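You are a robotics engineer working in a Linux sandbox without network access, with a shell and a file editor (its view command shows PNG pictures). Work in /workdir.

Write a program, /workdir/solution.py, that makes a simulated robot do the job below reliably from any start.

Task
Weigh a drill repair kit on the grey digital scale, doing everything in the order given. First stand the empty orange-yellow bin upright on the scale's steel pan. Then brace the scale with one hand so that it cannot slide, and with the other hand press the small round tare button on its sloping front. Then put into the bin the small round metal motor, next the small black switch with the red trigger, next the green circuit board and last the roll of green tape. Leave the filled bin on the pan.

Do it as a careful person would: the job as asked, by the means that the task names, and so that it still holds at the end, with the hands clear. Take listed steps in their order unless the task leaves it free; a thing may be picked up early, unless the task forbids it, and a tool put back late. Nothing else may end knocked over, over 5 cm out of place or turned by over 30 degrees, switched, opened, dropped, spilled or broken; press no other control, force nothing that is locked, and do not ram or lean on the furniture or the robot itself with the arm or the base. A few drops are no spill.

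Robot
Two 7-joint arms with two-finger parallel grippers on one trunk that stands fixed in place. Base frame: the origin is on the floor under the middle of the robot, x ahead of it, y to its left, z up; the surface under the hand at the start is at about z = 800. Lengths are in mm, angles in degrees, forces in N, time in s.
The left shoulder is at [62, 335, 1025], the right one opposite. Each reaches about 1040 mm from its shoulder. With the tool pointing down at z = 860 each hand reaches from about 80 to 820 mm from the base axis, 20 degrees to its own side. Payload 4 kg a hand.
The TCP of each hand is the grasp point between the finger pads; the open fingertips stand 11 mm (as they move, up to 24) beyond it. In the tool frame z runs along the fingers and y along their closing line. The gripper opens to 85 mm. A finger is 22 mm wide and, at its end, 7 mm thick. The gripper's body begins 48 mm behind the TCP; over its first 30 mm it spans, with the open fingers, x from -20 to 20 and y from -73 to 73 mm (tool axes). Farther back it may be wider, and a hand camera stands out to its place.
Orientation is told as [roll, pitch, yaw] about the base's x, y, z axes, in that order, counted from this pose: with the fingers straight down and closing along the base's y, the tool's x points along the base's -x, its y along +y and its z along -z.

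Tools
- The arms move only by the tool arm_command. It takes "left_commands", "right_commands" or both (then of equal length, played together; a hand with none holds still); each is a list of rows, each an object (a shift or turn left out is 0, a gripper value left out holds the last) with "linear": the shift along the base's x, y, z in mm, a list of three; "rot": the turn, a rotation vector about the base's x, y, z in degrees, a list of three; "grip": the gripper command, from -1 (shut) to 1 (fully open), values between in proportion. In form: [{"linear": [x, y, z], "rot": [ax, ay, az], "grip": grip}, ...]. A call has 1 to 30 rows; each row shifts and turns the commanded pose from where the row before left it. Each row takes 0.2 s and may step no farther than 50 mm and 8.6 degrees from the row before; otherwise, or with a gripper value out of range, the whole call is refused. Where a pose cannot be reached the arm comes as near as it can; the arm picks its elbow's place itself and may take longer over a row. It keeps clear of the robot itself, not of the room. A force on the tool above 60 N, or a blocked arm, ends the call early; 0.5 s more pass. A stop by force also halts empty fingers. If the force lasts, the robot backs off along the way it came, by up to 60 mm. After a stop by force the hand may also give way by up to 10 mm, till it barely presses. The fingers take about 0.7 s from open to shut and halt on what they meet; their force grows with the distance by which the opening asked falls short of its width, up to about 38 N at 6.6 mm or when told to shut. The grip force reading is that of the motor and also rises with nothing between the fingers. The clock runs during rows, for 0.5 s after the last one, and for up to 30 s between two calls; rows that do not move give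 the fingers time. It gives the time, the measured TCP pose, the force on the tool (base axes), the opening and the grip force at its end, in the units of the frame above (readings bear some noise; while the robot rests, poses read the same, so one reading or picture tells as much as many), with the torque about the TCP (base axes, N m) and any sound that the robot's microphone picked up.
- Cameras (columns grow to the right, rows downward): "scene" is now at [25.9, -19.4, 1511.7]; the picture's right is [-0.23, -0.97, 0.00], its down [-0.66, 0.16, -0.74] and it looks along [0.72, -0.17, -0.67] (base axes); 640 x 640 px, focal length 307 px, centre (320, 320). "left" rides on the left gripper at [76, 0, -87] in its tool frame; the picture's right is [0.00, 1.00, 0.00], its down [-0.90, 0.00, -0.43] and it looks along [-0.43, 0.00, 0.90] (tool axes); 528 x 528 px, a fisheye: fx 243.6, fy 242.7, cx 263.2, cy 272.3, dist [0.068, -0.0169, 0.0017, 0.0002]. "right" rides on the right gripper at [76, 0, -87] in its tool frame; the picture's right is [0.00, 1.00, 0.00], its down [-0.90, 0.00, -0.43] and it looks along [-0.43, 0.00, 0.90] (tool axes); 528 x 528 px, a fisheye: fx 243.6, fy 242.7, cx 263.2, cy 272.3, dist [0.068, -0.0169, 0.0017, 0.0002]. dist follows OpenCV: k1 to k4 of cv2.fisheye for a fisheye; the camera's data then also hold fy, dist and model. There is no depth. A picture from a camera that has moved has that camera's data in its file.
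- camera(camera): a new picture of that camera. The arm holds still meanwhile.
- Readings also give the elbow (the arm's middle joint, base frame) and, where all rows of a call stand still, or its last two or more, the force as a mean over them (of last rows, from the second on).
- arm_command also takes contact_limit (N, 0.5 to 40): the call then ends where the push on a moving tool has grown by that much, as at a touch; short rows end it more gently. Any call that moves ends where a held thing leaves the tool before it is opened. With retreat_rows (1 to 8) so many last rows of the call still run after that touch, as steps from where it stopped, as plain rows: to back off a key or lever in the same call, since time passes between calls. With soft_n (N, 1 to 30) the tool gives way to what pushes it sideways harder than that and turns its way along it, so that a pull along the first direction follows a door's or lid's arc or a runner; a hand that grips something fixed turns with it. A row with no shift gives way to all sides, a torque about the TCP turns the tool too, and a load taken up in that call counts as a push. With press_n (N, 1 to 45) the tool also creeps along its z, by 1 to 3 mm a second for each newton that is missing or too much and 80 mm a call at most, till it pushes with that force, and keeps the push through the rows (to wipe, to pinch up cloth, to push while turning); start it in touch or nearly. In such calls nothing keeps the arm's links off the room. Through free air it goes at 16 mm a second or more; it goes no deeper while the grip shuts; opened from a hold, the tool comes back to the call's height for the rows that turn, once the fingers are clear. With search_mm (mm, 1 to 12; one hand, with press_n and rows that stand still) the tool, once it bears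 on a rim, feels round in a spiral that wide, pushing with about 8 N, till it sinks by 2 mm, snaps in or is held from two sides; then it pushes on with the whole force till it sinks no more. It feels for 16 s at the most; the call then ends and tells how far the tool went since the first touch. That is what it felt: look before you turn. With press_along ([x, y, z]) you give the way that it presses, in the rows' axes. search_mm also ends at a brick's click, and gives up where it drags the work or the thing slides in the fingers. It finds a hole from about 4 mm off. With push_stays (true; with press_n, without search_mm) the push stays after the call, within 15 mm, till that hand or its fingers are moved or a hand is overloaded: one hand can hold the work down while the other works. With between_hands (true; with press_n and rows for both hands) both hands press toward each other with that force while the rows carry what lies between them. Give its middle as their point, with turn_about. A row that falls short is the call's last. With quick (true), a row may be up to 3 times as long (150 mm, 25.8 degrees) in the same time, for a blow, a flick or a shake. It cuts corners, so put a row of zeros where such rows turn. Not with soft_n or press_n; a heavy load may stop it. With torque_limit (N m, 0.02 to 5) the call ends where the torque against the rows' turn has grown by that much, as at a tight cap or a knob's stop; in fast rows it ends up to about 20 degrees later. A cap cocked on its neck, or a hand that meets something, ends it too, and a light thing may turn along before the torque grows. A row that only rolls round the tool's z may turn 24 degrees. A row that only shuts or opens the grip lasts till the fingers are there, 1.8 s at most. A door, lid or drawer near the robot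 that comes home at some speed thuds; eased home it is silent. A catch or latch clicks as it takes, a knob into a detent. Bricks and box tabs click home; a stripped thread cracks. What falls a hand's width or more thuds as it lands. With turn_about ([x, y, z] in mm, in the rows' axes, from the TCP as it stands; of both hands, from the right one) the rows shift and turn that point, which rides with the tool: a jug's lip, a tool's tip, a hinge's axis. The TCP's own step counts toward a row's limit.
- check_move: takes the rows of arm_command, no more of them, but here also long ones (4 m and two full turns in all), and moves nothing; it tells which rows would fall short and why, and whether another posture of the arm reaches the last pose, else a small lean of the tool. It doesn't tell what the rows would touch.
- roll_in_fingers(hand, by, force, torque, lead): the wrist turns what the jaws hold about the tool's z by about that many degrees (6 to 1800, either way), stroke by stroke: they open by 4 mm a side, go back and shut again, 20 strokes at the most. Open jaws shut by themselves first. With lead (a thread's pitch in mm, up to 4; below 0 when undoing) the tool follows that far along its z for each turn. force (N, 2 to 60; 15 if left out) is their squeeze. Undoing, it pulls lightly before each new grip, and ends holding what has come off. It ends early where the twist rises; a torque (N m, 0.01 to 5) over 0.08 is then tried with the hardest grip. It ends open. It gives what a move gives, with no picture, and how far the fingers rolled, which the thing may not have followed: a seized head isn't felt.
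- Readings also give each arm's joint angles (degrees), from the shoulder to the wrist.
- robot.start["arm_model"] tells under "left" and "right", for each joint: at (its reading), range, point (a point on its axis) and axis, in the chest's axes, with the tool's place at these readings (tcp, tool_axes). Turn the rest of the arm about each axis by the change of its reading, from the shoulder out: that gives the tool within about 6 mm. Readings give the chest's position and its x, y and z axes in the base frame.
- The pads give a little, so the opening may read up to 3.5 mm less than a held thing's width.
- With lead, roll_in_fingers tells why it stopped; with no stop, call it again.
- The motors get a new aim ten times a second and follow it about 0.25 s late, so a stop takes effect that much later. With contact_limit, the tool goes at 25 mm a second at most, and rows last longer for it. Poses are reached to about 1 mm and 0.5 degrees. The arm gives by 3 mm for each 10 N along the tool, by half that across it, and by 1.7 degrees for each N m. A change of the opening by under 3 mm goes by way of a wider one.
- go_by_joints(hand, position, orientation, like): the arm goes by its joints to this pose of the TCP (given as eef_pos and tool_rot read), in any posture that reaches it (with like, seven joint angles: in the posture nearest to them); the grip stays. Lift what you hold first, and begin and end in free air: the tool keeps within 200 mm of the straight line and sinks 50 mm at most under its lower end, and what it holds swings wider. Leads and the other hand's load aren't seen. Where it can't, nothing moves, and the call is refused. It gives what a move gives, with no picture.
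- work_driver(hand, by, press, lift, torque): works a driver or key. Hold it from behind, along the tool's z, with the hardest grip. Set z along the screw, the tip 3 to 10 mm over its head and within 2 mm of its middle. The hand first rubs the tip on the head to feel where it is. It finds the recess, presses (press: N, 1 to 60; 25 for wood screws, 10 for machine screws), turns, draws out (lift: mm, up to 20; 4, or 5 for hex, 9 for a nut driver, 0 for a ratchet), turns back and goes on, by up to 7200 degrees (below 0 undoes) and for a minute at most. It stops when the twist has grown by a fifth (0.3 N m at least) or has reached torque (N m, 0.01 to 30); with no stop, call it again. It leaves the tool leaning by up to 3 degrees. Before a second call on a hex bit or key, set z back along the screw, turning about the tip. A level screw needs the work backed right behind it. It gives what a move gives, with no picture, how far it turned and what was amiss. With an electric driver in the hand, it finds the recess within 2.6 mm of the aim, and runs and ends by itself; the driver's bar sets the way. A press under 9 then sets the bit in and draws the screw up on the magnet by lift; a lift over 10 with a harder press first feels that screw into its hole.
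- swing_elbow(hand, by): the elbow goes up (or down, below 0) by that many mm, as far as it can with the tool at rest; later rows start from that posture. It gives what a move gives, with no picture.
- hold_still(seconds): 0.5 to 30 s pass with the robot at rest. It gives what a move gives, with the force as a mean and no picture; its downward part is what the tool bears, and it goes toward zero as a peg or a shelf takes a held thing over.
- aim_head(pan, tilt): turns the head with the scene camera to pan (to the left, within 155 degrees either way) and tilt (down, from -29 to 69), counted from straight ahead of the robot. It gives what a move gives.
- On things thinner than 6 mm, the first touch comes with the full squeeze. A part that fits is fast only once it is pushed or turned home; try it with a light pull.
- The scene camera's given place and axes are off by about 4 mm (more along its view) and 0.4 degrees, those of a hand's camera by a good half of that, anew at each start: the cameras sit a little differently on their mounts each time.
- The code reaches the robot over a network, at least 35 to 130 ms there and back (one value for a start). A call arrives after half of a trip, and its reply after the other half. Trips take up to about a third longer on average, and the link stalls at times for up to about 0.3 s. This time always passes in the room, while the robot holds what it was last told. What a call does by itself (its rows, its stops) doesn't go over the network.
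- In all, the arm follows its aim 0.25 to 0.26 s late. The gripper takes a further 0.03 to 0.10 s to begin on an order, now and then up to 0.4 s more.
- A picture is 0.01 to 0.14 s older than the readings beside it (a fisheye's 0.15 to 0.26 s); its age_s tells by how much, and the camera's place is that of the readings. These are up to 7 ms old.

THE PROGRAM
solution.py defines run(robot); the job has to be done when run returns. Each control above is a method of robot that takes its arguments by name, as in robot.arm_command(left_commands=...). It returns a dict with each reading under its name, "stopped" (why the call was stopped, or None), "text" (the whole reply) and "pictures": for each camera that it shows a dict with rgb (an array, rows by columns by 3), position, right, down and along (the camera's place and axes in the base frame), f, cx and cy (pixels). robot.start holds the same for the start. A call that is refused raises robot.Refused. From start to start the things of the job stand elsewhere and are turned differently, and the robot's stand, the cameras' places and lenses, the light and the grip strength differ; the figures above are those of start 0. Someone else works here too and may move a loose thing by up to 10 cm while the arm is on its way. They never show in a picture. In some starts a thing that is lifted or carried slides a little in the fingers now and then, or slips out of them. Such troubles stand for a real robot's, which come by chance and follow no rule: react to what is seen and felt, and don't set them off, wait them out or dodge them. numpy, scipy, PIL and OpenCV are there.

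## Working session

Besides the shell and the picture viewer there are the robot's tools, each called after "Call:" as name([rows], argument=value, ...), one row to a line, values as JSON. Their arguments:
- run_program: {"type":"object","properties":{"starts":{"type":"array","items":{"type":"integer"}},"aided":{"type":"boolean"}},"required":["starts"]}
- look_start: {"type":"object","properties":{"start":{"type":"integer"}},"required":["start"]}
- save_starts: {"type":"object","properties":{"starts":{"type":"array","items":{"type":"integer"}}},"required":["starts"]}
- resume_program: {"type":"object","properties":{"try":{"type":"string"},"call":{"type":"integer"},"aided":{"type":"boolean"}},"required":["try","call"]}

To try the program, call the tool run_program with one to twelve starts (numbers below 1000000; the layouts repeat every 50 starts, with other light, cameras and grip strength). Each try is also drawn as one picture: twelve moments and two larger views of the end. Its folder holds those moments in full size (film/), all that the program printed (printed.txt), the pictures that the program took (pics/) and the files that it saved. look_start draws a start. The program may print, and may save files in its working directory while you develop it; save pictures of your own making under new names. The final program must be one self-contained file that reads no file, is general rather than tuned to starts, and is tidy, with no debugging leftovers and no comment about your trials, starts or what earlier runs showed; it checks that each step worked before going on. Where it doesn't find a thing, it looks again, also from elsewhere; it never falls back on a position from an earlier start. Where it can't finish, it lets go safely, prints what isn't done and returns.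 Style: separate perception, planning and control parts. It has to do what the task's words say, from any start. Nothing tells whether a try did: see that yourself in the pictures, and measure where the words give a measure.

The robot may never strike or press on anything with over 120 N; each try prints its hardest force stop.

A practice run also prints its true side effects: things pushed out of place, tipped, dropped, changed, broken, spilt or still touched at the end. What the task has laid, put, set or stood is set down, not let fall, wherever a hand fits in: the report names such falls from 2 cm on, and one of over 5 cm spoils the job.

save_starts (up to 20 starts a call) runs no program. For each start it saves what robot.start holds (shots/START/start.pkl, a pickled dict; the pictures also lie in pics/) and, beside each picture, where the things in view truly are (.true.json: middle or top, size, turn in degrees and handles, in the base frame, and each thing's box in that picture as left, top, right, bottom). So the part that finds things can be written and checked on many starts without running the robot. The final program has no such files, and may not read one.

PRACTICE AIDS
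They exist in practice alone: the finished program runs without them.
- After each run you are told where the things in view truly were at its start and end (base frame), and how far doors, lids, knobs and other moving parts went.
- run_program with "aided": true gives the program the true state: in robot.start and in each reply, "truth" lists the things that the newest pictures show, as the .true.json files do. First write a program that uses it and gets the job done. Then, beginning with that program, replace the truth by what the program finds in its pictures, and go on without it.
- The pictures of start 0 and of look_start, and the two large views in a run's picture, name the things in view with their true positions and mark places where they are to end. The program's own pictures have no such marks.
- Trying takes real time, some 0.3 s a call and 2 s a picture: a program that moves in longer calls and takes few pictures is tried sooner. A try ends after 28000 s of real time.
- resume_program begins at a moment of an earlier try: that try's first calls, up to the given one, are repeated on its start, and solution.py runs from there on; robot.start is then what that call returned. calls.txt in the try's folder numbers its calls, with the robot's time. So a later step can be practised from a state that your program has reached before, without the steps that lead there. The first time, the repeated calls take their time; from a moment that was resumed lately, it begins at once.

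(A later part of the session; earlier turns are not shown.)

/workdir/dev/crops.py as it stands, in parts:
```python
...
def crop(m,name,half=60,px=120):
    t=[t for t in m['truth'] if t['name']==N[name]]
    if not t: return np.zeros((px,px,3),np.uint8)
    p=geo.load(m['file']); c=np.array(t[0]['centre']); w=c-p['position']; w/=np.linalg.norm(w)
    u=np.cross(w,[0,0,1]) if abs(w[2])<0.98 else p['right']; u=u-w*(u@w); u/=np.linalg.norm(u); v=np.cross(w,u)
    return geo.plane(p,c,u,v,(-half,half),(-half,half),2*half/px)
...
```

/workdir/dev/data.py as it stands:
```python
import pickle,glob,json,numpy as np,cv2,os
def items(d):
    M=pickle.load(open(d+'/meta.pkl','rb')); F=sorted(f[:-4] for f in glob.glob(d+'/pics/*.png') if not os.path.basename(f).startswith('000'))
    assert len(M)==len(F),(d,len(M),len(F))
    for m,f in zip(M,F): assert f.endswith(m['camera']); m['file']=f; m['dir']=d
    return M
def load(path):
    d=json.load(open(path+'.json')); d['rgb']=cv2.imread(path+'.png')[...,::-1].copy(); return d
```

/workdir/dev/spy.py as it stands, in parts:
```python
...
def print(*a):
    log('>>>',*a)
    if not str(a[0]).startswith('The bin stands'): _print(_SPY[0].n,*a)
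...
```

```bash
cd /workdir; sed -n 1320,1720p solution.py
```

```text
    def views(self):
        """Pictures of the bench from one place after another."""
        for hand in HANDS:
            if self.bench.scale and not self.arms.is_at(hand, home(hand), within=15.0):
                yield self.arms.picture(hand)
        if self.bench.scale:
            self.park()
        for view in HEAD_VIEWS:
            self.arms.aim_head(*view)
            picture = self.arms.picture("scene")
            if self.bench.scale is None:
                self.bench.scale = self.bench.scale_from_head = find_scale(picture)
            if self.bench.scale:
                if self.bench.first_views.setdefault(view, picture) is not picture:
                    yield picture.changes_since(self.bench.first_views[view])
                yield picture
                yield from (self.arms.picture(hand) for hand in HANDS if view == HEAD_VIEWS[0])
        for hand, place in LOOKOUTS if self.bench.scale else ():
            self.travel(hand, ToolPose(np.array([*place, 1060.0]), 0.0, 20.0), FULL_OPENING)
            yield self.arms.picture(hand)

    def locate(self, names):
        """Searches for those of the things whose place is not known."""
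        missing = [name for name in names if name in self.bench.missing]
        for picture in self.views() if missing else ():
            missing = [name for name in missing if not self.bench.seek(picture, name)]
            if not missing:
                return
        if missing:
            raise Setback(f"the {' and the '.join(missing) if self.bench.scale else 'scale'} cannot be found")

    def holds_for(self, thing, but):
        """The ways to pick a thing up; those like one that has failed come last."""
        def penalty(hold):
            pose = raised(holding(hold, thing), HOVER)
            return 15.0 * sum(hand == hold.hand and np.linalg.norm(failed.at - pose.at) < 15
                              and abs(wrap(failed.heading - pose.heading)) < 20 for hand, failed in self.failed_poses)

        obstacles, leaning = self.bench.obstacles(but), self.bench.may_lean(thing.shape.name)
        holds = possible_holds(thing, obstacles, (60.0, 45.0)) if leaning else possible_holds(thing, obstacles)
        return sorted((hold._replace(cost=hold.cost + penalty(hold)) for hold in holds), key=lambda hold: hold.cost)

    def aim(self, name, hold, allowed):
        """The gripping pose by a new look at the thing, which must not have moved by more than is allowed."""
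        moved = self.bench.review(self.arms.picture(hold.hand), name)
        if moved > allowed:
            self.arms.wait(1.0)
            self.bench.review(self.arms.picture(hold.hand), name)
            raise Setback(f"the {name} is not where it was seen")
        pose = holding(hold, self.bench.things[name])
        if strain_with_hover(hold.hand, pose) >= BARRED:
            raise Setback(f"the {name} is out of this hold's reach")
        return pose

    def close_in(self, name, hold):
        """The gripping pose, found by two more looks at a thing as the hand comes nearer."""
        hand, shape = hold.hand, self.bench.things[name].shape
        pose = self.aim(name, hold, 25.0)
        near = HOVER if name in self.bench.fallen else shape.bulk[0].high - hold.grip.tips + 14.0
        self.arms.follow(hand, [raised(pose, HOVER), raised(pose, near)], 25.0)
        pose = self.aim(name, hold, 9.0)
        if np.linalg.norm((self.arms.pose(hand).at - pose.at)[:2]) > 3:
            self.arms.follow(hand, [raised(pose, near)])
        return pose

    def pick(self, name, hold):
        """Closes the fingers on a thing in the planned hold. What has fallen is taken as deep as the fingers get."""
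        hand, pose = hold.hand, holding(hold, self.bench.things[name])
        fallen, sag = name in self.bench.fallen, SAG * self.bench.may_lean(name)
        self.travel(hand, raised(pose, HOVER + sag), hold.opening)
        pose = pose if sag else self.close_in(name, hold)
        if self.arms.feel_toward(hand, pose.at, 5.0) and fallen:
            self.arms.shift(hand, (10.0 if sag else 3.0) * UP)
        if fallen or self.arms.is_at(hand, pose, within=7.0):
            self.arms.set_opening(hand, 0.0)
            width = self.arms.opening(hand)
            askew = 3 < width < 20 if sag else fallen and name != "bin" and width > 8
            if askew or self.arms.grips(hand, hold.grip.width):
                self.load = Load(hold, self.bench.take(name), width, sag)
                return
            self.arms.set_opening(hand, hold.opening)
        self.failed_poses.append((hand, raised(pose, HOVER)))
        self.bench.lose(name)
        raise Setback(f"the fingers have missed the {name}")

    def drag(self, name, hand, pose, place):
        """Draws a part over the bench under the shut fingertips, and looks where it has come to."""
        self.travel(hand, raised(pose, HOVER), 0.0)
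        if self.arms.feel_toward(hand, pose.at - 12 * UP, 3.0):
            self.arms.draw_along(hand, place.at - self.bench.things[name].at, DRAG_FORCE)
            self.bench.note(place)
        self.arms.shift(hand, HOVER * UP)
        self.arms.set_opening(hand, FULL_OPENING)
        self.bench.review(self.arms.picture(hand), name)

    def lift(self):
        self.arms.shift(self.load.hold.hand, 35.0 * UP, 12.0)
        self.check_load()

    def check_load(self):
        """Tells by the fingers' opening whether the load has slipped out of them or has slid between them."""
        if self.load is None:
            return
        hold, name = self.load.hold, self.load.origin.shape.name
        if self.arms.has_lost_load(hold.hand):
            self.load = None
            self.arms.set_opening(hold.hand, hold.opening)
            self.bench.lose(name)
            self.bench.dropped.add(name)
            raise Setback(f"the {name} has slipped out of the fingers")
        if self.arms.opening(hold.hand) < self.load.width - 8:
            self.load = self.load._replace(sag=SAG)

    def hover(self, goal):
        self.go(self.load.hold.hand, raised(holding(self.load.hold, goal), HOVER))

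    def set_down(self, goal, highest):
        """Lowers the load till it touches and lets go there; tells whether that was low enough over the goal."""
        hand, pose = self.load.hold.hand, holding(self.load.hold, goal)
        deepest = pose.at - (20.0 + self.load.sag) * UP
        touched = self.arms.feel_toward(hand, deepest, 3.0)
        if touched and goal.shape is BIN and not self.arms.is_at(hand, pose):
            self.arms.feel_toward(hand, deepest, LEVELLING_FORCE)
        self.check_load()
        height = self.arms.pose(hand).at[2] - pose.at[2]
        if touched and height < highest + self.load.sag:
            self.release(goal)
            return True
        self.arms.shift(hand, max(HOVER - height, 20.0) * UP)
        self.check_load()
        return False

    def release(self, place):
        hand, self.load = self.load.hold.hand, None
        self.arms.set_opening(hand, self.arms.opening(hand) + (24.0 if place.shape is BIN else RELEASE_PLAY))
        self.arms.shift(hand, HOVER * UP)
        self.bench.note(place)

    def clear_hands(self):
        """Puts back what is carried and lifts the hands off whatever they are at."""
        if self.load:
            origin = self.load.origin
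            self.hover(origin)
            if not self.set_down(origin, highest=HOVER):
                raise Setback(f"the {origin.shape.name} cannot be put back")
        for hand in HANDS:
            height = self.arms.pose(hand).at[2]
            if height < TABLE + 220:
                self.arms.shift(hand, HOVER * UP)


class Job:
    """The steps of the job. Each raises a Setback unless it has been seen or felt to work."""

    def __init__(self, robot):
        self.arms, self.bench = Arms(robot), Bench()
        self.handler = Handler(self.arms, self.bench)
        self.untared_width = None

    def persist(self, step, *arguments):
        """Tries a step till it works; gives the last setback if it does not."""
        setbacks = []
        while len(setbacks) < ATTEMPTS and sum(isinstance(setback, Collision) for setback in setbacks) < COLLISIONS:
            try:
                if setbacks:
                    print(f"Trying again because {setbacks[-1]}.")
                    self.handler.clear_hands()
                return step(*arguments)
            except (Setback, self.arms.robot.Refused) as setback:
                setbacks.append(setback)
        return setbacks[-1]

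    def survey(self):
        waiting = [hand for hand in HANDS if not (self.arms.is_at(hand, home(hand)) or self.arms.go_by_joints(hand, home(hand)))]
        if not all(self.arms.go_by_joints(hand, home(hand)) for hand in waiting):
            raise Setback("the arms cannot get out of the head camera's view")
        self.handler.locate(SHAPES)
        hand, pose = plan_scale_view(self.bench.scale)
        self.handler.travel(hand, pose, FULL_OPENING)
        seen = find_scale_again(self.arms.picture(hand), self.bench.scale, 30.0)
        self.bench.scale = seen or self.bench.scale

    def check_scale(self):
        self.arms.aim_head(*HEAD_VIEWS[0])
        return self.bench.review_scale(self.arms.picture("scene"))

    def view_bin(self):
        """Looks at the whole bin with the nearer hand; gives the picture and how far the bin has moved."""
        hand = min(HANDS, key=lambda hand: np.linalg.norm(self.arms.pose(hand).at - self.bench.things["bin"].at))
        self.handler.park([other(hand)])
        pose = self.arms.pose(hand)
        self.handler.go(hand, plan_bin_view(hand, self.bench.things["bin"], pose.heading, pose.tilt))
        picture = self.picture_past_load(hand)
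        return picture, self.bench.review(picture, "bin")

    def picture_past_load(self, hand):
        picture, load = self.arms.picture(hand), self.handler.load
        if load:
            picture.hide(placed(load_balls(load.hold, load.origin.shape), self.arms.pose(hand)) + [0, 0, 12, 12])
        return picture

    def bin_overhangs(self, by=6.0):
        bin_ = self.bench.things["bin"]
        return bin_.on_bench() or pan_margin(self.bench.scale, bin_.at, bin_.yaw) < -by

    def stand_bin_on_pan(self):
        """Carries the bin onto the pan or, if it stands there over the edge, slides it wholly on."""
        self.handler.locate(["bin"])
        if self.bin_overhangs():
            self.check_scale()
        if not self.bin_overhangs():
            return
        if self.bench.may_lean("bin"):
            self.view_bin()
        bin_, scale = self.bench.things["bin"], self.bench.scale
        plan = plan_bin(bin_, self.handler.holds_for(bin_, ["bin"]), scale)
        if plan is None:
            raise Setback("the bin is out of reach")
        hold, goal = plan
        self.handler.pick("bin", hold)
        if bin_.on_bench():
            self.handler.lift()
            self.handler.hover(goal)
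            if self.check_scale():
                goal = goal.moved_with(scale, self.bench.scale)
                self.handler.hover(goal)
            if not self.handler.set_down(goal, highest=30.0):
                raise Setback("the bin does not come to rest on the pan")
        else:
            self.bench.note(self.handler.load.origin)
            self.arms.follow(hold.hand, [holding(hold, goal)], 6.0)
            self.handler.check_load()
            self.handler.release(goal)
        self.view_bin()
        if self.bin_overhangs():
            raise Setback("the bin is not wholly on the pan")

    def tare(self):
        self.handler.park()
        self.check_scale()
        self.stand_bin_on_pan()
        self.handler.park()
        scale = self.bench.scale
        self.untared_width = self.untared_width or display_width(self.arms.picture("scene"), scale)
        plan = plan_tare(scale, np.vstack([scale.prisms([PAN]), self.bench.things["bin"].prisms()]))
        if plan is None:
            raise Setback("the tare button is out of reach")
        bracer, brace, press = plan
        presser, axis = other(bracer), turned(BUTTON_AXIS, scale.yaw)
        for hand in HANDS:
            self.arms.set_opening(hand, 0.0)
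        self.handler.go(presser, press._replace(at=press.at - 60 * axis))
        brace = brace._replace(at=brace.at + self.button_offset(presser))
        self.handler.go(bracer, raised(brace, 40.0))
        if not (self.arms.feel_toward(bracer, brace.at - 15 * UP, 4.0) and self.arms.is_at(bracer, brace, within=12.0)
                and self.arms.push(bracer, -UP, BRACE_FORCE, 2.0, keep=True) > BRACE_FORCE / 2):
            raise Setback("the scale cannot be braced")
        button = press.at + self.button_offset(presser)
        self.arms.follow(presser, [press._replace(at=button - 22 * axis)], 20.0)
        clicks = self.arms.clicks
        if self.arms.force_along(bracer, -UP) > BRACE_FORCE / 2 and self.arms.feel_toward(presser, button + 12 * axis, 3.0):
            self.arms.push(presser, axis, BUTTON_FORCE, 1.4)
        self.arms.shift(presser, -50 * axis)
        self.arms.wait(1.5)
        self.arms.shift(bracer, 50 * UP)
        self.handler.park()
        width = display_width(self.arms.picture("scene"), scale)
        if not (width < 0.85 * self.untared_width if width and self.untared_width else self.arms.clicks > clicks):
            raise Setback("the scale has not taken the tare")

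    def button_offset(self, hand):
        offset = find_button(self.arms.picture(hand), self.bench.scale)
        if offset is None:
            raise Setback("the tare button is not where it was expected")
        return offset

    def plan_place(self, part, holds, blocked=()):
        """The hold and the place in the bin for a part, chosen so that the later parts fit in too; or None."""
        bench, bin_, name = self.bench, self.bench.things["bin"], part.shape.name
        fixed = np.vstack([bin_.prisms(bin_walls(42.0, 60.0)), bench.scale.prisms(MAST)]
                          + [thing.prisms() for thing in (*bench.contents(), *blocked) if thing is not part])
        spots = [Spots(part.shape, holds, bin_, fixed)]
        if not len(spots[0].cost):
            return None
        for index in range(PARTS.index(name) + 1, len(PARTS)):
            if PARTS[index] in bench.things:
                later, obstacles = bench.things[PARTS[index]], bench.obstacles(PARTS[:index + 1])
                relay = plan_relay(later, possible_holds(later, obstacles), bin_, bench.scale, obstacles)
                spots.append(Spots(later.shape, possible_holds(relay[1] if relay else later, obstacles), bin_, fixed))
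        return plan_packing([spot for spot in spots if len(spot.cost)], bin_)[0]

    def is_in_bin(self, name):
        return self.bench.things.get(name) in self.bench.contents()

    def put_into_bin(self, name):
        self.handler.locate(["bin"])
        over_bin = any(covers(self.bench.things["bin"], self.arms.pose(hand).at, 80.0) for hand in HANDS)
        if name in self.bench.missing and over_bin:
            self.look_in_bin(name)
        self.handler.locate([name])
        if not self.is_in_bin(name) or self.can_be_laid_anew(name):
            self.bench.dropped.discard(name)
            self.carry_to_bin(name)
        if not self.look_in_bin(name):
            raise Setback(f"the {name} is not seen in the bin")

    def can_be_laid_anew(self, name):
        """Whether a part has fallen into the bin and the fingers have room to take it up again."""
        return name in self.bench.dropped and self.bench.things[name].score > 0 and self.can_be_held(name, CRAMPED)

    def can_be_held(self, name, cost):
        return any(hold.cost < cost for hold in self.handler.holds_for(self.bench.things[name], [name]))

    def make_room(self, name):
        """Draws a part into the open if it lies on the bench too close to something to be gripped."""
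        for cost in (TIGHT if name in self.bench.fallen else CRAMPED, CRAMPED):
            part = self.bench.things[name]
            if part.on_bench() and not self.can_be_held(name, cost):
                plan = plan_drag(part, self.bench.scale, self.bench.obstacles([name]))
                if plan:
                    self.handler.drag(name, *plan)

    def carry_to_bin(self, name):
        self.stand_bin_on_pan()
        self.make_room(name)
        part = self.bench.things[name]
        relay = plan_relay(part, self.handler.holds_for(part, [name]), self.bench.things["bin"], self.bench.scale,
                           self.bench.obstacles([name]))
        if relay:
            self.move_on_bench(name, *relay)
            part = self.bench.things[name]
        plan = self.plan_place(part, self.handler.holds_for(part, [name]))
        if plan is None:
            raise Setback(f"no hand can take the {name} to the bin")
        hold, goal = plan
        self.handler.pick(name, hold)
        self.handler.lift()
        self.lay_in_bin(hold, goal)

    def move_on_bench(self, name, hold, place):
        self.handler.pick(name, hold)
        self.handler.lift()
        self.handler.hover(place)
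        if not self.handler.set_down(place, highest=18.0):
            raise Setback(f"the {name} does not come to rest on the bench")
        self.bench.review(self.arms.picture(hold.hand), name)

    def lay_in_bin(self, hold, goal):
        """Takes the load to its place in the bin, or to another if the bin is moved or the place is blocked."""
        hand, blocked, moved = hold.hand, [], np.inf
        for _ in range(ATTEMPTS):
            self.handler.hover(goal)
            if moved < 12 or stands_still(self.picture_past_load(hand), self.bench.things["bin"]):
                if self.handler.set_down(goal, highest=26.0 if blocked else 14.0):
                    return
                blocked.append(goal)
            moved = self.view_bin()[1]
            blocked = blocked if moved < 12 else []
            plan = None if self.bin_overhangs(by=30.0) else self.plan_place(goal, [hold], blocked)
            if plan is None:
                break
            goal = plan[1]
        raise Setback(f"there is no place for the {goal.shape.name} in the bin")

    def look_in_bin(self, name):
        """Whether a part is seen in the bin from close by."""
        picture = self.view_bin()[0]
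        bin_, others = self.bench.things["bin"], [thing for thing in self.bench.contents() if thing.shape.name != name]
        seen = best_of([find_in_place(picture, self.bench.take(name))]) if self.is_in_bin(name) else None
        patch = None if seen else find_newcomer(picture, bin_, others)
        if patch is not None:
            seen = find(picture, SHAPES[name], patch, 40.0, self.bench.scale, others, LENIENT) or Thing(SHAPES[name][0], patch, 0.0)
        if seen:
            self.bench.note(seen)
        return self.is_in_bin(name)

    def finish(self):
        """Leaves the filled bin wholly on the pan, with the hands clear."""
        self.stand_bin_on_pan()
        self.handler.park()
        if self.bench.review(self.arms.picture("scene"), "bin") > 35:
            raise Setback("the bin has been moved")


def run(robot):
    job = Job(robot)
    steps = ([("find the scale, the bin and the parts", job.survey), ("stand the bin on the pan", job.stand_bin_on_pan),
              ("tare the scale", job.tare)] + [(f"put the {name} into the bin", job.put_into_bin, name) for name in PARTS]
             + [("leave the filled bin wholly on the pan", job.finish)])
    for index, (_, step, *arguments) in enumerate(steps):
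        trouble = job.persist(step, *arguments)
        if trouble:
            if job.bench.scale:
                job.persist(job.handler.clear_hands)
                job.persist(job.handler.park)
            print(f"Stopped because {trouble}. Not done: " + "; ".join(step[0] for step in steps[index:]) + ".")
            return
    print("The bin stands on the tared scale with the motor, the switch, the board and the tape in it.")
```

```bash
cd /workdir; sed -n 85,150p runs/026_start327/calls.txt | cut -c1-260; ls runs/026_start327/pics | grep png | tr '\n' ' '; ls dev
```

```text
85 198.4 s arm_command
86 200.5 s arm_command
87 201.8 s arm_command
88 203.4 s arm_command
89 203.4 s camera
90 211.5 s arm_command
91 211.6 s camera
92 212.8 s arm_command
93 212.9 s camera
94 219.0 s arm_command
95 220.4 s arm_command
96 221.8 s arm_command
97 223.3 s arm_command
98 223.3 s camera
99 230.4 s arm_command
100 230.4 s camera
101 231.6 s arm_command
102 231.6 s camera
103 237.8 s arm_command
104 239.5 s arm_command
105 240.7 s arm_command
106 245.6 s arm_command
107 245.7 s camera
108 252.1 s arm_command
109 253.2 s arm_command
110 255.5 s arm_command
111 257.7 s arm_command
112 257.7 s camera
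113 263.3 s arm_command
114 266.0 s arm_command
115 268.3 s swing_elbow
116 268.4 s camera
117 269.8 s arm_command
118 269.8 s camera
119 272.2 s arm_command
120 273.8 s arm_command
121 275.0 s arm_command
122 279.2 s arm_command
123 279.2 s camera
124 282.7 s arm_command
125 283.6 s arm_command
126 285.4 s arm_command
127 285.5 s camera
128 288.4 s arm_command
129 291.5 s arm_command
130 292.4 s arm_command
131 294.4 s arm_command
132 294.4 s camera
133 297.8 s arm_command
134 300.4 s arm_command
135 301.4 s arm_command
136 303.8 s arm_command
137 303.9 s camera
138 306.6 s arm_command
139 311.4 s arm_command
140 312.4 s arm_command
141 313.9 s arm_command
142 315.9 s arm_command
143 315.9 s camera
144 321.2 s arm_command
145 324.9 s go_by_joints
146 324.9 s camera
000_left.png 000_right.png 000_scene.png 006_scene.png 007_left.png 011_left.png 012_scene.png 018_right.png 020_right.png 027_scene.png 033_right.png 037_scene.png 038_scene.png 043_right.png 048_right.png 060_scene.png 064_left.png 066_left.png 073_left.png 079_left.png 083_left.png 085_left.png 092_left.png 098_left.png 102_left.png 104_left.png 113_left.png 116_left.png 118_left.png 124_left.png 126_left.png 128_left.png 134_left.png 140_left.png 145_left.png 147_left.png 152_left.png 157_left.png 162_left.png 168_left.png 175_left.png 178_scene.png a.txt
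a0.txt
again_t0.pkl
again_t9.pkl
avg.py
b.txt
b0.txt
bak3
bak4
bak5
base.py
crops.py
crops2.py
ctx.py
data.py
edit.py
ev.py
ev_again.py
ev_chg.py
ev_fit.py
ev_hand.py
ev_lump.py
ev_lying.py
ev_lying2.py
ev_lying3.py
ev_more.py
ev_prop.py
ev_survey.py
ev_tumb.py
final_v1.py
final_v2.py
final_v3.py
geo.py
lay.py
m0.png
m1.png
m2.png
mk_aided.sh
mk_dev.sh
mk_final.sh
mk_place.sh
mk_resume.sh
mk_slip.sh
mont.py
mp.py
p0_head.bak
p0_head.py
p1_see.bak
p1_see.py
p1_truth.py
p2_plan.bak
p2_plan.py
p3_control.py
p4_job.bak
p4_job.py
raw.py
rep_again.py
show_fit.py
show_true.py
spy.py
t.py
t0.txt
t1.txt
tplan.py
tplan2.py
tumbled.py
x_drop.py
x_place.py
x_resume.py
x_slip.py
```

```bash
cd /workdir; cat dev/mont.py; python - <<'E'
from PIL import Image, ImageDraw
d='runs/026_start327/pics/'
names=['098_left','102_left','104_left','113_left','116_left','118_left','124_left','126_left','128_left','134_left','140_left','145_left','147_left','152_left','157_left','162_left','168_left','175_left']
W=6
im=Image.new('RGB',(W*330,3*330))
for i,n in enumerate(names):
    a=Image.open(d+n+'.png').convert('RGB').crop((64,20,464,420)).resize((330,330))
    ImageDraw.Draw(a).text((4,4),n,fill=(255,255,0))
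    im.paste(a,((i%W)*330,(i//W)*330))
im.save('dev/m0.png')
E
```

```text
import sys,cv2,numpy as np,glob,pickle
sys.path.insert(0,'/workdir/dev')
import data
def mont(ims,cols,size,labels=None):
    ims=[cv2.resize(i,(size,size),interpolation=cv2.INTER_AREA if i.shape[0]>size else cv2.INTER_CUBIC) for i in ims]
    if labels:
        for i,l in zip(ims,labels): cv2.putText(i,l,(3,13),0,0.42,(0,0,0),3); cv2.putText(i,l,(3,13),0,0.42,(0,255,255),1)
    while len(ims)%cols: ims.append(np.zeros_like(ims[0]))
    return np.vstack([np.hstack(ims[i:i+cols]) for i in range(0,len(ims),cols)])
if __name__=='__main__':
    d=sys.argv[1]; cols=int(sys.argv[2]); size=int(sys.argv[3]); M={m['n']:m for m in data.items(d)}
    ms=[M[int(n)] for n in sys.argv[4:]]
    cv2.imwrite('/workdir/dev/m0.png',mont([cv2.imread(m['file']+'.png') for m in ms],cols,size,[f"{m['n']} {m['tag'][-24:]}" for m in ms]))
```

View /workdir/dev/m0.png

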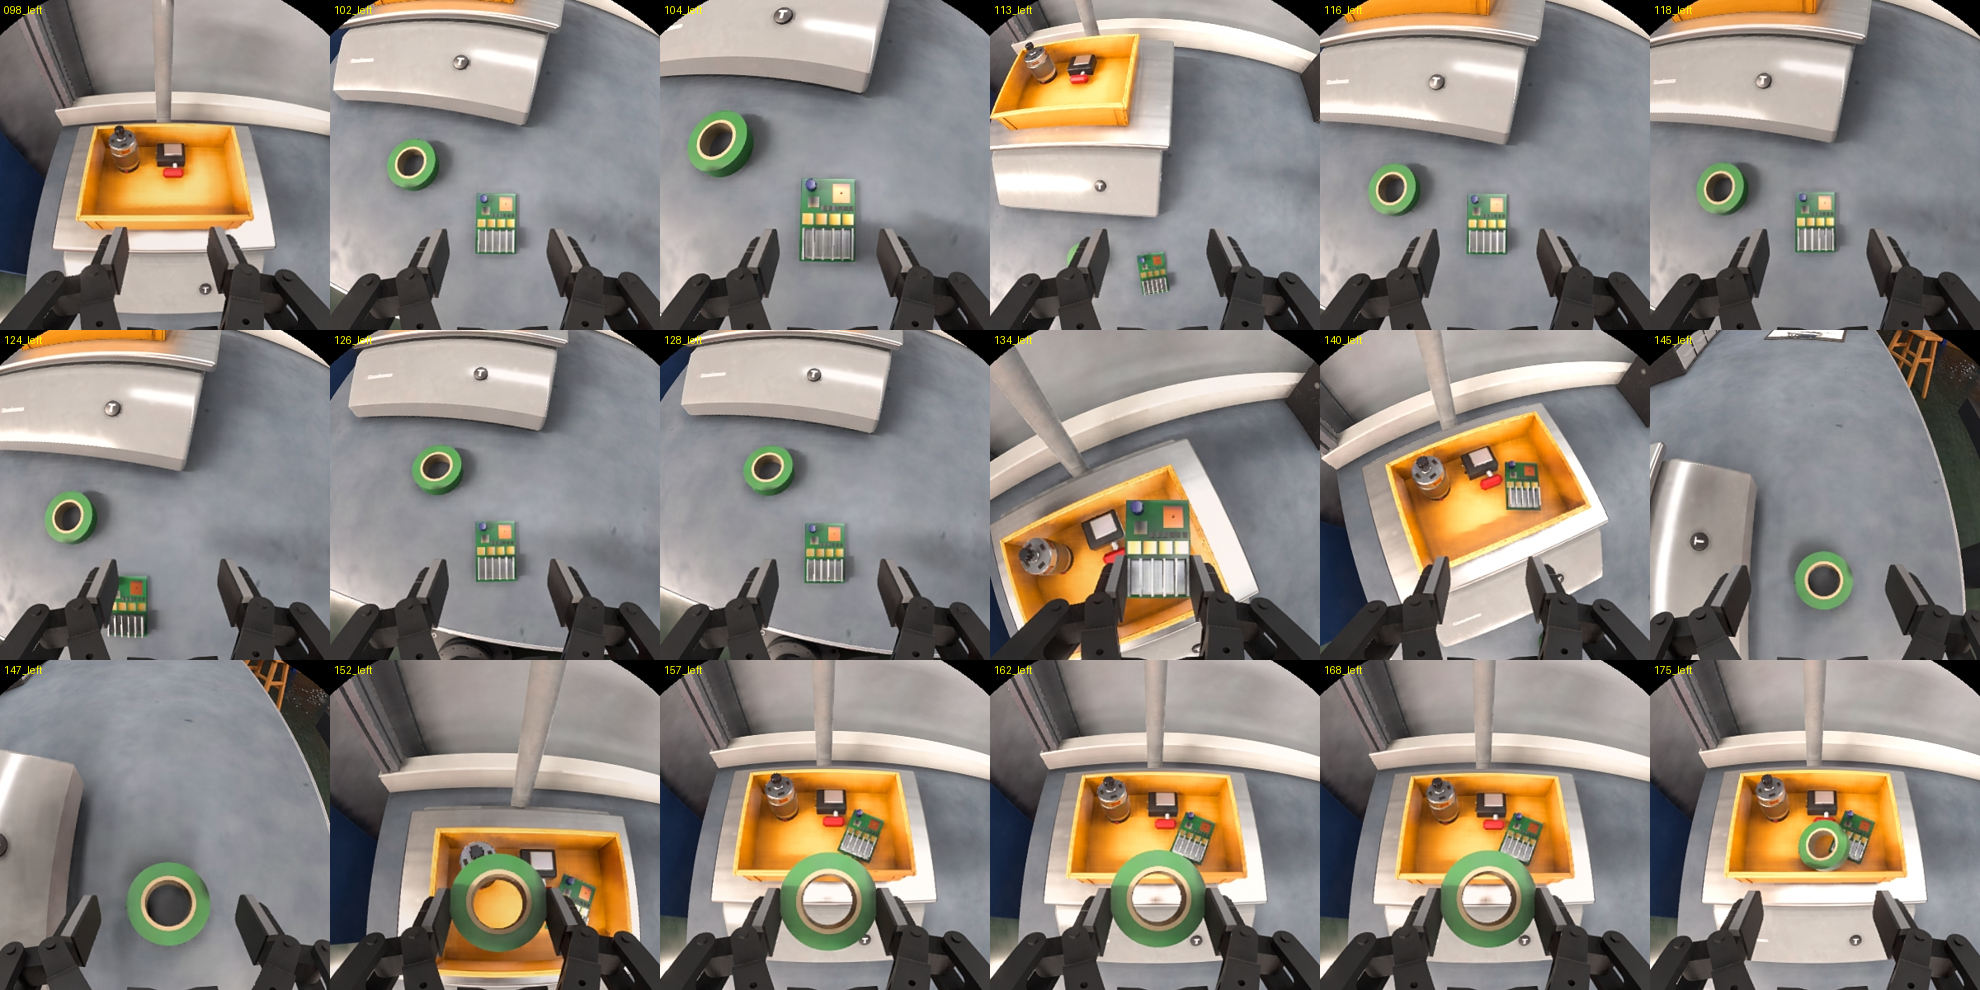

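```bash
cd /workdir; cat dev/mk_dev.sh dev/mk_final.sh; cat dev/spy.py; cat dev/data.py | head -40
```

```text
cd /workdir/dev; python3 - <<'PY'
parts=[open(f).read().strip('\n') for f in ('p0_head.py','p1_see.py','p2_plan.py','p3_control.py','p4_job.py')]
src='\n\n\n'.join(parts)+'\n'
open('../solution.py','w').write(src+open('spy.py').read())
PY
python3 -m py_compile ../solution.py && echo built
cd /workdir/dev; python3 - <<'PY'
parts=[open(f).read().strip('\n') for f in ('p0_head.py','p1_see.py','p2_plan.py','p3_control.py','p4_job.py')]
open('../solution.py','w').write('\n\n\n'.join(parts)+'\n')
PY
python3 -m py_compile ../solution.py && echo built final

import pickle as _pickle, sys as _sys, time as _time, traceback as _tb
_LOG=open('log.txt','w'); _print=print
def log(*a):
    _print(*a,file=_LOG,flush=True)
    if a[0]=='SETBACK': _print(_SPY[0].n,*a[1:])
def print(*a):
    log('>>>',*a)
    if not str(a[0]).startswith('The bin stands'): _print(_SPY[0].n,*a)
_SPY=[]; _TRUE={}
class _Spy:
    SHORT={'drill motor':'motor','trigger switch':'switch','controller board':'board','insulating tape':'tape','parts bin':'bin','counting scale pan':'pan','counting scale tare button':'button'}
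    def __init__(s, r):
        s.r=r; s.start=r.start; s.Refused=r.Refused; s.n=0; s.meta=[]; s.last=r.start; s.seen={}
    def __getattr__(s, name):
        def call(**kw):
            s.n+=1
            f=_sys._getframe(1); tag=[]
            while f and f.f_code.co_name!='run':
                if f.f_code.co_name not in ('command','call','<listcomp>','<genexpr>','picture','persist','picture_past_load'): tag.append(f.f_code.co_name)
                f=f.f_back
            tag='/'.join(tag[::-1])
            try: out=getattr(s.r,name)(**kw)
            except s.r.Refused as e: print(s.n,tag,'REFUSED',e); raise
            if name=='camera':
                ch=''
                for t in out.get('truth') or []:
                    k=s.SHORT.get(t['name'])
                    if k:
                        _TRUE[k]=t
                        v=(tuple(t.get('centre') or t.get('top')),t.get('yaw'),t.get('tilt'),t.get('now') if k=='button' else None)
                        if s.seen.get(k)!=v: ch+=f' {k}:{[int(x) for x in v[0]]} y{v[1]} t{v[2]}'+(f' now{v[3]}' if k=='button' else '')
                        s.seen[k]=v
                log(s.n,tag,'PIC',kw['camera'],ch)
                s.meta.append(dict(n=s.n,tag=tag,camera=kw['camera'],truth=out.get('truth'),reading={k:v for k,v in s.last.items() if k not in('pictures','text','truth','arm_model')}))
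            else:
                s.last=out
                h=kw.get('hand') or ('left' if 'left_commands' in kw else 'right')
                q=[int(round(x)) for x in out[h+'_joint angles']]
                st=(out['stopped'] or '').split('\n')[0][:90]
                extra=[l for l in out['text'].split('\n') if 'sound' in l or 'heard' in l or 'short' in l]
                log(s.n,tag,h[0].upper(),'t',out['clock'],out[h+'_eef_pos'],[int(round(x)) for x in out[h+'_tool_rot']],'F',out[h+'_ft_force'],'op',out[h+'_opening'],'q',q,st,*[e[:160] for e in extra])
            return out
        return call
_note=Bench.note
def _noted(self,th):
    t=_TRUE.get(th.shape.name); e=''
    if t: e=f"err {np.round(th.at[:2]-t['centre'][:2],1)} {wrap(th.yaw-t['yaw']):.0f} t{t['tilt']}"
    log('      note',th.shape.name,SHAPES[th.shape.name].index(th.shape),np.round(th.at),round(th.yaw),f's{th.score:.2f}',e); _note(self,th)
Bench.note=_noted
_set=Handler.set_down
def _setdown(self,goal,**kw):
    hold=self.load.hold; feel=self.arms.feel_toward
    def spy(hand,place,force):
        r=feel(hand,place,force); log('      SET',goal.shape.name,r,np.round(self.arms.pose(hand).at-holding(hold,goal).at,1)); return r
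    self.arms.feel_toward=spy
    try: return _set(self,goal,**kw)
    finally: del self.arms.feel_toward
Handler.set_down=_setdown
_run=run
def run(robot):
    spy=_Spy(robot); _SPY.append(spy); t0=_time.process_time()
    try: _run(spy)
    except StopIteration: print('test ends')
    except Exception: print(_tb.format_exc())
    log('CPU',_time.process_time()-t0)
    _pickle.dump(spy.meta,open('meta.pkl','wb'))
import pickle,glob,json,numpy as np,cv2,os
def items(d):
    M=pickle.load(open(d+'/meta.pkl','rb')); F=sorted(f[:-4] for f in glob.glob(d+'/pics/*.png') if not os.path.basename(f).startswith('000'))
    assert len(M)==len(F),(d,len(M),len(F))
    for m,f in zip(M,F): assert f.endswith(m['camera']); m['file']=f; m['dir']=d
    return M
def load(path):
    d=json.load(open(path+'.json')); d['rgb']=cv2.imread(path+'.png')[...,::-1].copy(); return d
```

```bash
cd /workdir; bash dev/mk_dev.sh
```

```text
built
```

Call:
run_program(starts=[327,328,331], aided=true)

```text
start 327: the program ran to its end; ended at 293 s after 125 calls; force stops 0; side effects: none; picture: runs/027_start327/film.png
truly, at the start (base frame, mm): parts bin middle [821.0, -305.0, 825.0], turned 121.0 degrees; counting scale pan top [900.0, 75.0, 905.0], turned -90.0 degrees; counting scale middle [880.0, 75.0, 1010.0], turned -90.0 degrees; counting scale tare button middle [736.0, 15.0, 864.0], slid to -0.0 (shut 0.0, open 2.0); drill motor middle [644.0, 329.0, 828.0], turned -25.0 degrees; trigger switch middle [659.0, 160.0, 809.0], turned -168.0 degrees; controller board middle [575.0, -70.0, 809.0], turned 14.0 degrees; insulating tape middle [617.0, 46.0, 809.0], turned 96.0 degrees; switch trigger middle [627.0, 150.0, 809.0], slid to -0.0 (shut 0.0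, open 7.0); motor pinion middle [644.0, 329.0, 872.0], slid to 0.0 (shut 0.0, open 6.0)
truly, at the end (base frame, mm): parts bin middle [883.0, 77.0, 930.0], turned 90.0 degrees; counting scale pan top [900.0, 75.0, 905.0], turned -90.0 degrees; counting scale middle [880.0, 75.0, 1010.0], turned -90.0 degrees; counting scale tare button middle [736.0, 15.0, 864.0], slid to -0.0 (shut 0.0, open 2.0); drill motor middle [920.0, 138.0, 936.0], turned -140.0 degrees; trigger switch middle [864.0, 44.0, 917.0], turned 158.0 degrees; controller board middle [893.0, 98.0, 917.0], turned -22.0 degrees; insulating tape middle [915.0, 16.0, 917.0], turned 144.0 degrees
truly, parts that move: counting scale tare button slides from 0 (shut) to 2 (open) mm: -0 at the start, -0 to 2 on the way, -0 at the end; switch trigger slides from 0 (shut) to 7 (open) mm: -0 at the start, -0 to -0 on the way, -0 at the end; motor pinion slides from 0 (shut) to 6 (open) mm: 0 at the start, 0 to 0 on the way, 0 at the end; crib counter first drawer slides from 0 (shut) to 320 (open) mm: 0 at the start, 0 to 0 on the way, 0 at the end; third left small parts cabinet drawer slides from 0 (shut) to 125 (open) mm: 0 at the start, 0 to 0 on the way, 0 at the end; second left small parts cabinet drawer slides from 0 (shut) to 125 (open) mm: 0 at the start, 0 to 0 on the way, 0 at the end; bottom left small parts cabinet drawer slides from 0 (shut) to 125 (open) mm: 0 at the start, 0 to 0 on the way, 0 at the end; top left small parts cabinet drawer slides from 0 (shut) to 125 (open) mm: 0 at the start, 0 to 0 on the way, 0 at the end
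19 Trying again because the bin has slipped out of the fingers.

start 328: the program ran to its end; ended at 311 s after 117 calls; force stops 0; side effects: none; picture: runs/027_start328/film.png
truly, at the start (base frame, mm): parts bin middle [680.0, -389.0, 825.0], turned -13.0 degrees; counting scale pan top [816.0, -57.0, 905.0], turned -91.0 degrees; counting scale middle [796.0, -56.0, 1010.0], turned -91.0 degrees; counting scale tare button middle [651.0, -112.0, 864.0], slid to -0.0 (shut 0.0, open 2.0); drill motor middle [400.0, 333.0, 828.0], turned -70.0 degrees; trigger switch middle [398.0, -178.0, 809.0], turned -6.0 degrees; controller board middle [499.0, -447.0, 809.0], turned 24.0 degrees; insulating tape middle [447.0, -96.0, 809.0], turned 69.0 degrees; switch trigger middle [431.0, -178.0, 809.0], slid to -0.0 (shut 0.0, open 7.0); motor pinion middle [400.0, 333.0, 872.0], slid to 0.0 (shut 0.0, open 6.0); crib counter first drawer middle [538.0, -100.0, 696.0], slid to 0.0 (shut 0.0, open 320.0)
truly, at the end (base frame, mm): parts bin middle [796.0, -67.0, 930.0], turned 88.0 degrees; counting scale pan top [816.0, -57.0, 905.0], turned -92.0 degrees; counting scale middle [796.0, -56.0, 1010.0], turned -92.0 degrees; counting scale tare button middle [651.0, -112.0, 864.0], slid to -0.0 (shut 0.0, open 2.0); drill motor middle [832.0, -126.0, 936.0], turned 143.0 degrees; trigger switch middle [776.0, -25.0, 917.0], turned 177.0 degrees; controller board middle [791.0, -94.0, 917.0], turned 43.0 degrees; insulating tape middle [829.0, -24.0, 917.0], turned -16.0 degrees
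truly, parts that move: counting scale tare button slides from 0 (shut) to 2 (open) mm: -0 at the start, -0 to 2 on the way, -0 at the end; switch trigger slides from 0 (shut) to 7 (open) mm: -0 at the start, -0 to -0 on the way, -0 at the end; motor pinion slides from 0 (shut) to 6 (open) mm: 0 at the start, 0 to 0 on the way, 0 at the end; crib counter first drawer slides from 0 (shut) to 320 (open) mm: 0 at the start, 0 to 0 on the way, 0 at the end; third left small parts cabinet drawer slides from 0 (shut) to 125 (open) mm: 0 at the start, 0 to 0 on the way, 0 at the end; second left small parts cabinet drawer slides from 0 (shut) to 125 (open) mm: 0 at the start, 0 to 0 on the way, 0 at the end; bottom left small parts cabinet drawer slides from 0 (shut) to 125 (open) mm: 0 at the start, 0 to 0 on the way, 0 at the end; top left small parts cabinet drawer slides from 0 (shut) to 125 (open) mm: 0 at the start, 0 to 0 on the way, 0 at the end
52 Trying again because the motor has slipped out of the fingers.

start 331: the program ran to its end; ended at 266 s after 108 calls; force stops 0; side effects: none; picture: runs/027_start331/film.png
truly, at the start (base frame, mm): parts bin middle [461.0, -306.0, 825.0], turned -51.0 degrees; counting scale pan top [825.0, 62.0, 905.0], turned -98.0 degrees; counting scale middle [805.0, 65.0, 1010.0], turned -98.0 degrees; counting scale tare button middle [654.0, 27.0, 864.0], slid to -0.0 (shut 0.0, open 2.0); drill motor middle [425.0, 353.0, 828.0], turned 77.0 degrees; trigger switch middle [390.0, 88.0, 809.0], turned -90.0 degrees; controller board middle [474.0, 69.0, 809.0], turned -67.0 degrees; insulating tape middle [486.0, 190.0, 809.0], turned -13.0 degrees; motor pinion middle [425.0, 353.0, 872.0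], slid to 0.0 (shut 0.0, open 6.0); switch trigger middle [393.0, 55.0, 809.0], slid to -0.0 (shut 0.0, open 7.0)
truly, at the end (base frame, mm): parts bin middle [807.0, 77.0, 930.0], turned 82.0 degrees; counting scale pan top [825.0, 62.0, 905.0], turned -98.0 degrees; counting scale middle [805.0, 65.0, 1010.0], turned -98.0 degrees; counting scale tare button middle [655.0, 27.0, 864.0], slid to -0.0 (shut 0.0, open 2.0); drill motor middle [837.0, 20.0, 936.0], turned -42.0 degrees; trigger switch middle [827.0, 85.0, 917.0], turned -8.0 degrees; controller board middle [811.0, 137.0, 917.0], turned 14.0 degrees; insulating tape middle [776.0, 45.0, 917.0], turned 54.0 degrees
truly, parts that move: counting scale tare button slides from 0 (shut) to 2 (open) mm: -0 at the start, -0 to 2 on the way, -0 at the end; motor pinion slides from 0 (shut) to 6 (open) mm: 0 at the start, 0 to 0 on the way, 0 at the end; switch trigger slides from 0 (shut) to 7 (open) mm: -0 at the start, -0 to -0 on the way, -0 at the end; crib counter first drawer slides from 0 (shut) to 320 (open) mm: 0 at the start, 0 to 0 on the way, 0 at the end; top left small parts cabinet drawer slides from 0 (shut) to 125 (open) mm: 0 at the start, 0 to 0 on the way, 0 at the end; second left small parts cabinet drawer slides from 0 (shut) to 125 (open) mm: 0 at the start, 0 to 0 on the way, 0 at the end; third left small parts cabinet drawer slides from 0 (shut) to 125 (open) mm: 0 at the start, 0 to 0 on the way, 0 at the end; bottom left small parts cabinet drawer slides from 0 (shut) to 125 (open) mm: 0 at the start, 0 to 0 on the way, 0 at the end
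```

```bash
cd /workdir; bash dev/mk_final.sh; cmp solution.py dev/final_v3.py && echo same; ls runs | tail -3
```

```text
built final
same
027_start327
027_start328
027_start331
```

```bash
cd /workdir; cat > solution.py <<'E'
def run(robot):
    s = robot.start
    print(s["text"][:1500])
    for c in ("left", "scene", "right"):
        out = robot.camera(camera=c)
    for t in robot.camera(camera="left").get("truth") or []:
        print(t)
E
```

```text
(no output)
```

Call:
resume_program(try="026_start327", call=124, aided=true)

```text
start 327: the program ran to its end; ended at 281 s after 4 calls; force stops 0; side effects: bat tape is still touched; issue bin is still touched; picture: runs/028_start327/film.png
truly, at the start (base frame, mm): parts bin middle [821.0, -305.0, 825.0], turned 121.0 degrees; counting scale pan top [900.0, 75.0, 905.0], turned -90.0 degrees; counting scale middle [880.0, 75.0, 1010.0], turned -90.0 degrees; counting scale tare button middle [736.0, 15.0, 864.0], slid to -0.0 (shut 0.0, open 2.0); drill motor middle [644.0, 329.0, 828.0], turned -25.0 degrees; trigger switch middle [659.0, 160.0, 809.0], turned -168.0 degrees; controller board middle [575.0, -70.0, 809.0], turned 14.0 degrees; insulating tape middle [617.0, 46.0, 809.0], turned 96.0 degrees; switch trigger middle [627.0, 150.0, 809.0], slid to -0.0 (shut 0.0, open 7.0); motor pinion middle [644.0, 329.0, 872.0], slid to 0.0 (shut 0.0, open 6.0)
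truly, at the end (base frame, mm): parts bin middle [880.0, 69.0, 930.0], turned 90.0 degrees; counting scale pan top [900.0, 75.0, 905.0], turned -90.0 degrees; counting scale middle [880.0, 75.0, 1010.0], turned -90.0 degrees; counting scale tare button middle [736.0, 15.0, 864.0], slid to -0.0 (shut 0.0, open 2.0); drill motor middle [916.0, 126.0, 936.0], turned -90.0 degrees; trigger switch middle [925.0, 60.0, 917.0], turned 180.0 degrees; controller board middle [543.0, -47.0, 809.0], turned 37.0 degrees; insulating tape middle [868.0, 111.0, 922.0], turned -176.0 degrees; switch trigger middle [892.0, 57.0, 917.0], slid to -0.0 (shut 0.0, open 7.0); motor pinion middle [916.0, 126.0, 980.0], slid to 0.0 (shut 0.0, open 6.0); crib counter first drawer middle [588.0, -150.0, 696.0], slid to 0.0 (shut 0.0, open 320.0)
truly, parts that move: counting scale tare button slides from 0 (shut) to 2 (open) mm: -0 at the start, -0 to 2 on the way, -0 at the end; switch trigger slides from 0 (shut) to 7 (open) mm: -0 at the start, -0 to -0 on the way, -0 at the end; motor pinion slides from 0 (shut) to 6 (open) mm: 0 at the start, 0 to 0 on the way, 0 at the end; crib counter first drawer slides from 0 (shut) to 320 (open) mm: 0 at the start, 0 to 0 on the way, 0 at the end; third left small parts cabinet drawer slides from 0 (shut) to 125 (open) mm: 0 at the start, 0 to 0 on the way, 0 at the end; second left small parts cabinet drawer slides from 0 (shut) to 125 (open) mm: 0 at the start, 0 to 0 on the way, 0 at the end; bottom left small parts cabinet drawer slides from 0 (shut) to 125 (open) mm: 0 at the start, 0 to 0 on the way, 0 at the end; top left small parts cabinet drawer slides from 0 (shut) to 125 (open) mm: 0 at the start, 0 to 0 on the way, 0 at the end
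ft_ft_force: [-0.1, -0.2, 0.4]
left_torque: [0.03, 0.02, -0.02]
left_opening: 62.0
left_grip_force: 33.6
left_joint angles: [34.1, 55.4, 33.0, 56.8, -18.2, 33.9, -12.8]
left_elbow: [354.5, 139.9, 1262.4]
right_eef_pos: [329.2, -370.0, 1198.6]
right_tool_rot: [-0.1, 14.9, -165.2]
right_ft_force: [-0.1, -0.1, -0.2]
right_torque: [0.01, 0.02, 0.02]
right_opening: 0.0
right_grip_force: 26.8
right_joint angles: [-14.5, -14.6, 2.2, 92.6, -7.3, 89.3, 30.8]
right_elbow: [-43.0, -310.3, 1435.7]
left joints allow a turn about the tool's z of: [230.0, -180.0]
chest position: [-0.0, -0.1, 1024.9]
chest axes: [[1.0, 0.0, 0.0], [0.0, 1.0, 0.0], [0.0, 0.0, 1.0]]
head pan, tilt: [3.1, 45.0]
stopped in row 26 (left hand): the force on the tool changed by as much as was asked; the commanded pose now lies on the row's line, as far along as the tool got
{'name': 'parts bin', 'centre': [880.0, 69.0, 930.0], 'size': [200.0, 140.0, 50.0], 'yaw': 90.0, 'tilt': 0, 'foot_top_z': [905.0, 955.0]}
{'name': 'counting scale pan', 'top': [900.0, 75.0, 905.0], 'size': [296.0, 220.0], 'yaw': -90.0}
{'name': 'counting scale', 'centre': [880.0, 75.0, 1010.0], 'size': [320.0, 360.0, 420.0], 'yaw': -90.0, 'tilt': 0, 'foot_top_z': [800.0, 1220.0]}
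{'name': 'counting scale tare button', 'centre': [736.0, 15.0, 864.0], 'handles': [[736.0, 15.0, 866.0]], 'moves': 'slides', 'axis': [0.51, 0.0, -0.86], 'now': -0.0, 'shut_open': [0.0, 2.0]}
{'name': 'drill motor', 'centre': [916.0, 126.0, 936.0], 'size': [38.0, 38.0, 57.0], 'yaw': -90.0, 'tilt': 0, 'foot_top_z': [908.0, 965.0]}
{'name': 'trigger switch', 'centre': [925.0, 60.0, 917.0], 'size': [34.0, 42.0, 18.0], 'yaw': 180.0, 'tilt': 0, 'foot_top_z': [908.0, 926.0]}
{'name': 'controller board', 'centre': [543.0, -47.0, 809.0], 'size': [70.0, 46.0, 18.0], 'yaw': 37.0, 'tilt': 0, 'foot_top_z': [800.0, 818.0]}
{'name': 'insulating tape', 'centre': [868.0, 111.0, 922.0], 'size': [62.0, 62.0, 19.0], 'yaw': -176.0, 'tilt': 0, 'foot_top_z': [912.0, 932.0]}
{'name': 'switch trigger', 'centre': [892.0, 57.0, 917.0], 'handles': [[886.0, 57.0, 917.0]], 'moves': 'slides', 'axis': [1.0, 0.0, 0.0], 'now': -0.0, 'shut_open': [0.0, 7.0]}
{'name': 'motor pinion', 'centre': [916.0, 126.0, 980.0], 'moves': 'slides', 'axis': [0.0, 0.0, -1.0], 'now': 0.0, 'shut_open': [0.0, 6.0]}
{'name': 'crib counter first drawer', 'centre': [588.0, -150.0, 696.0], 'handles': [[402.0, -150.0, 712.0]], 'moves': 'slides', 'axis': [-1.0, 0.0, 0.0], 'now': 0.0, 'shut_open': [0.0, 320.0]}
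```

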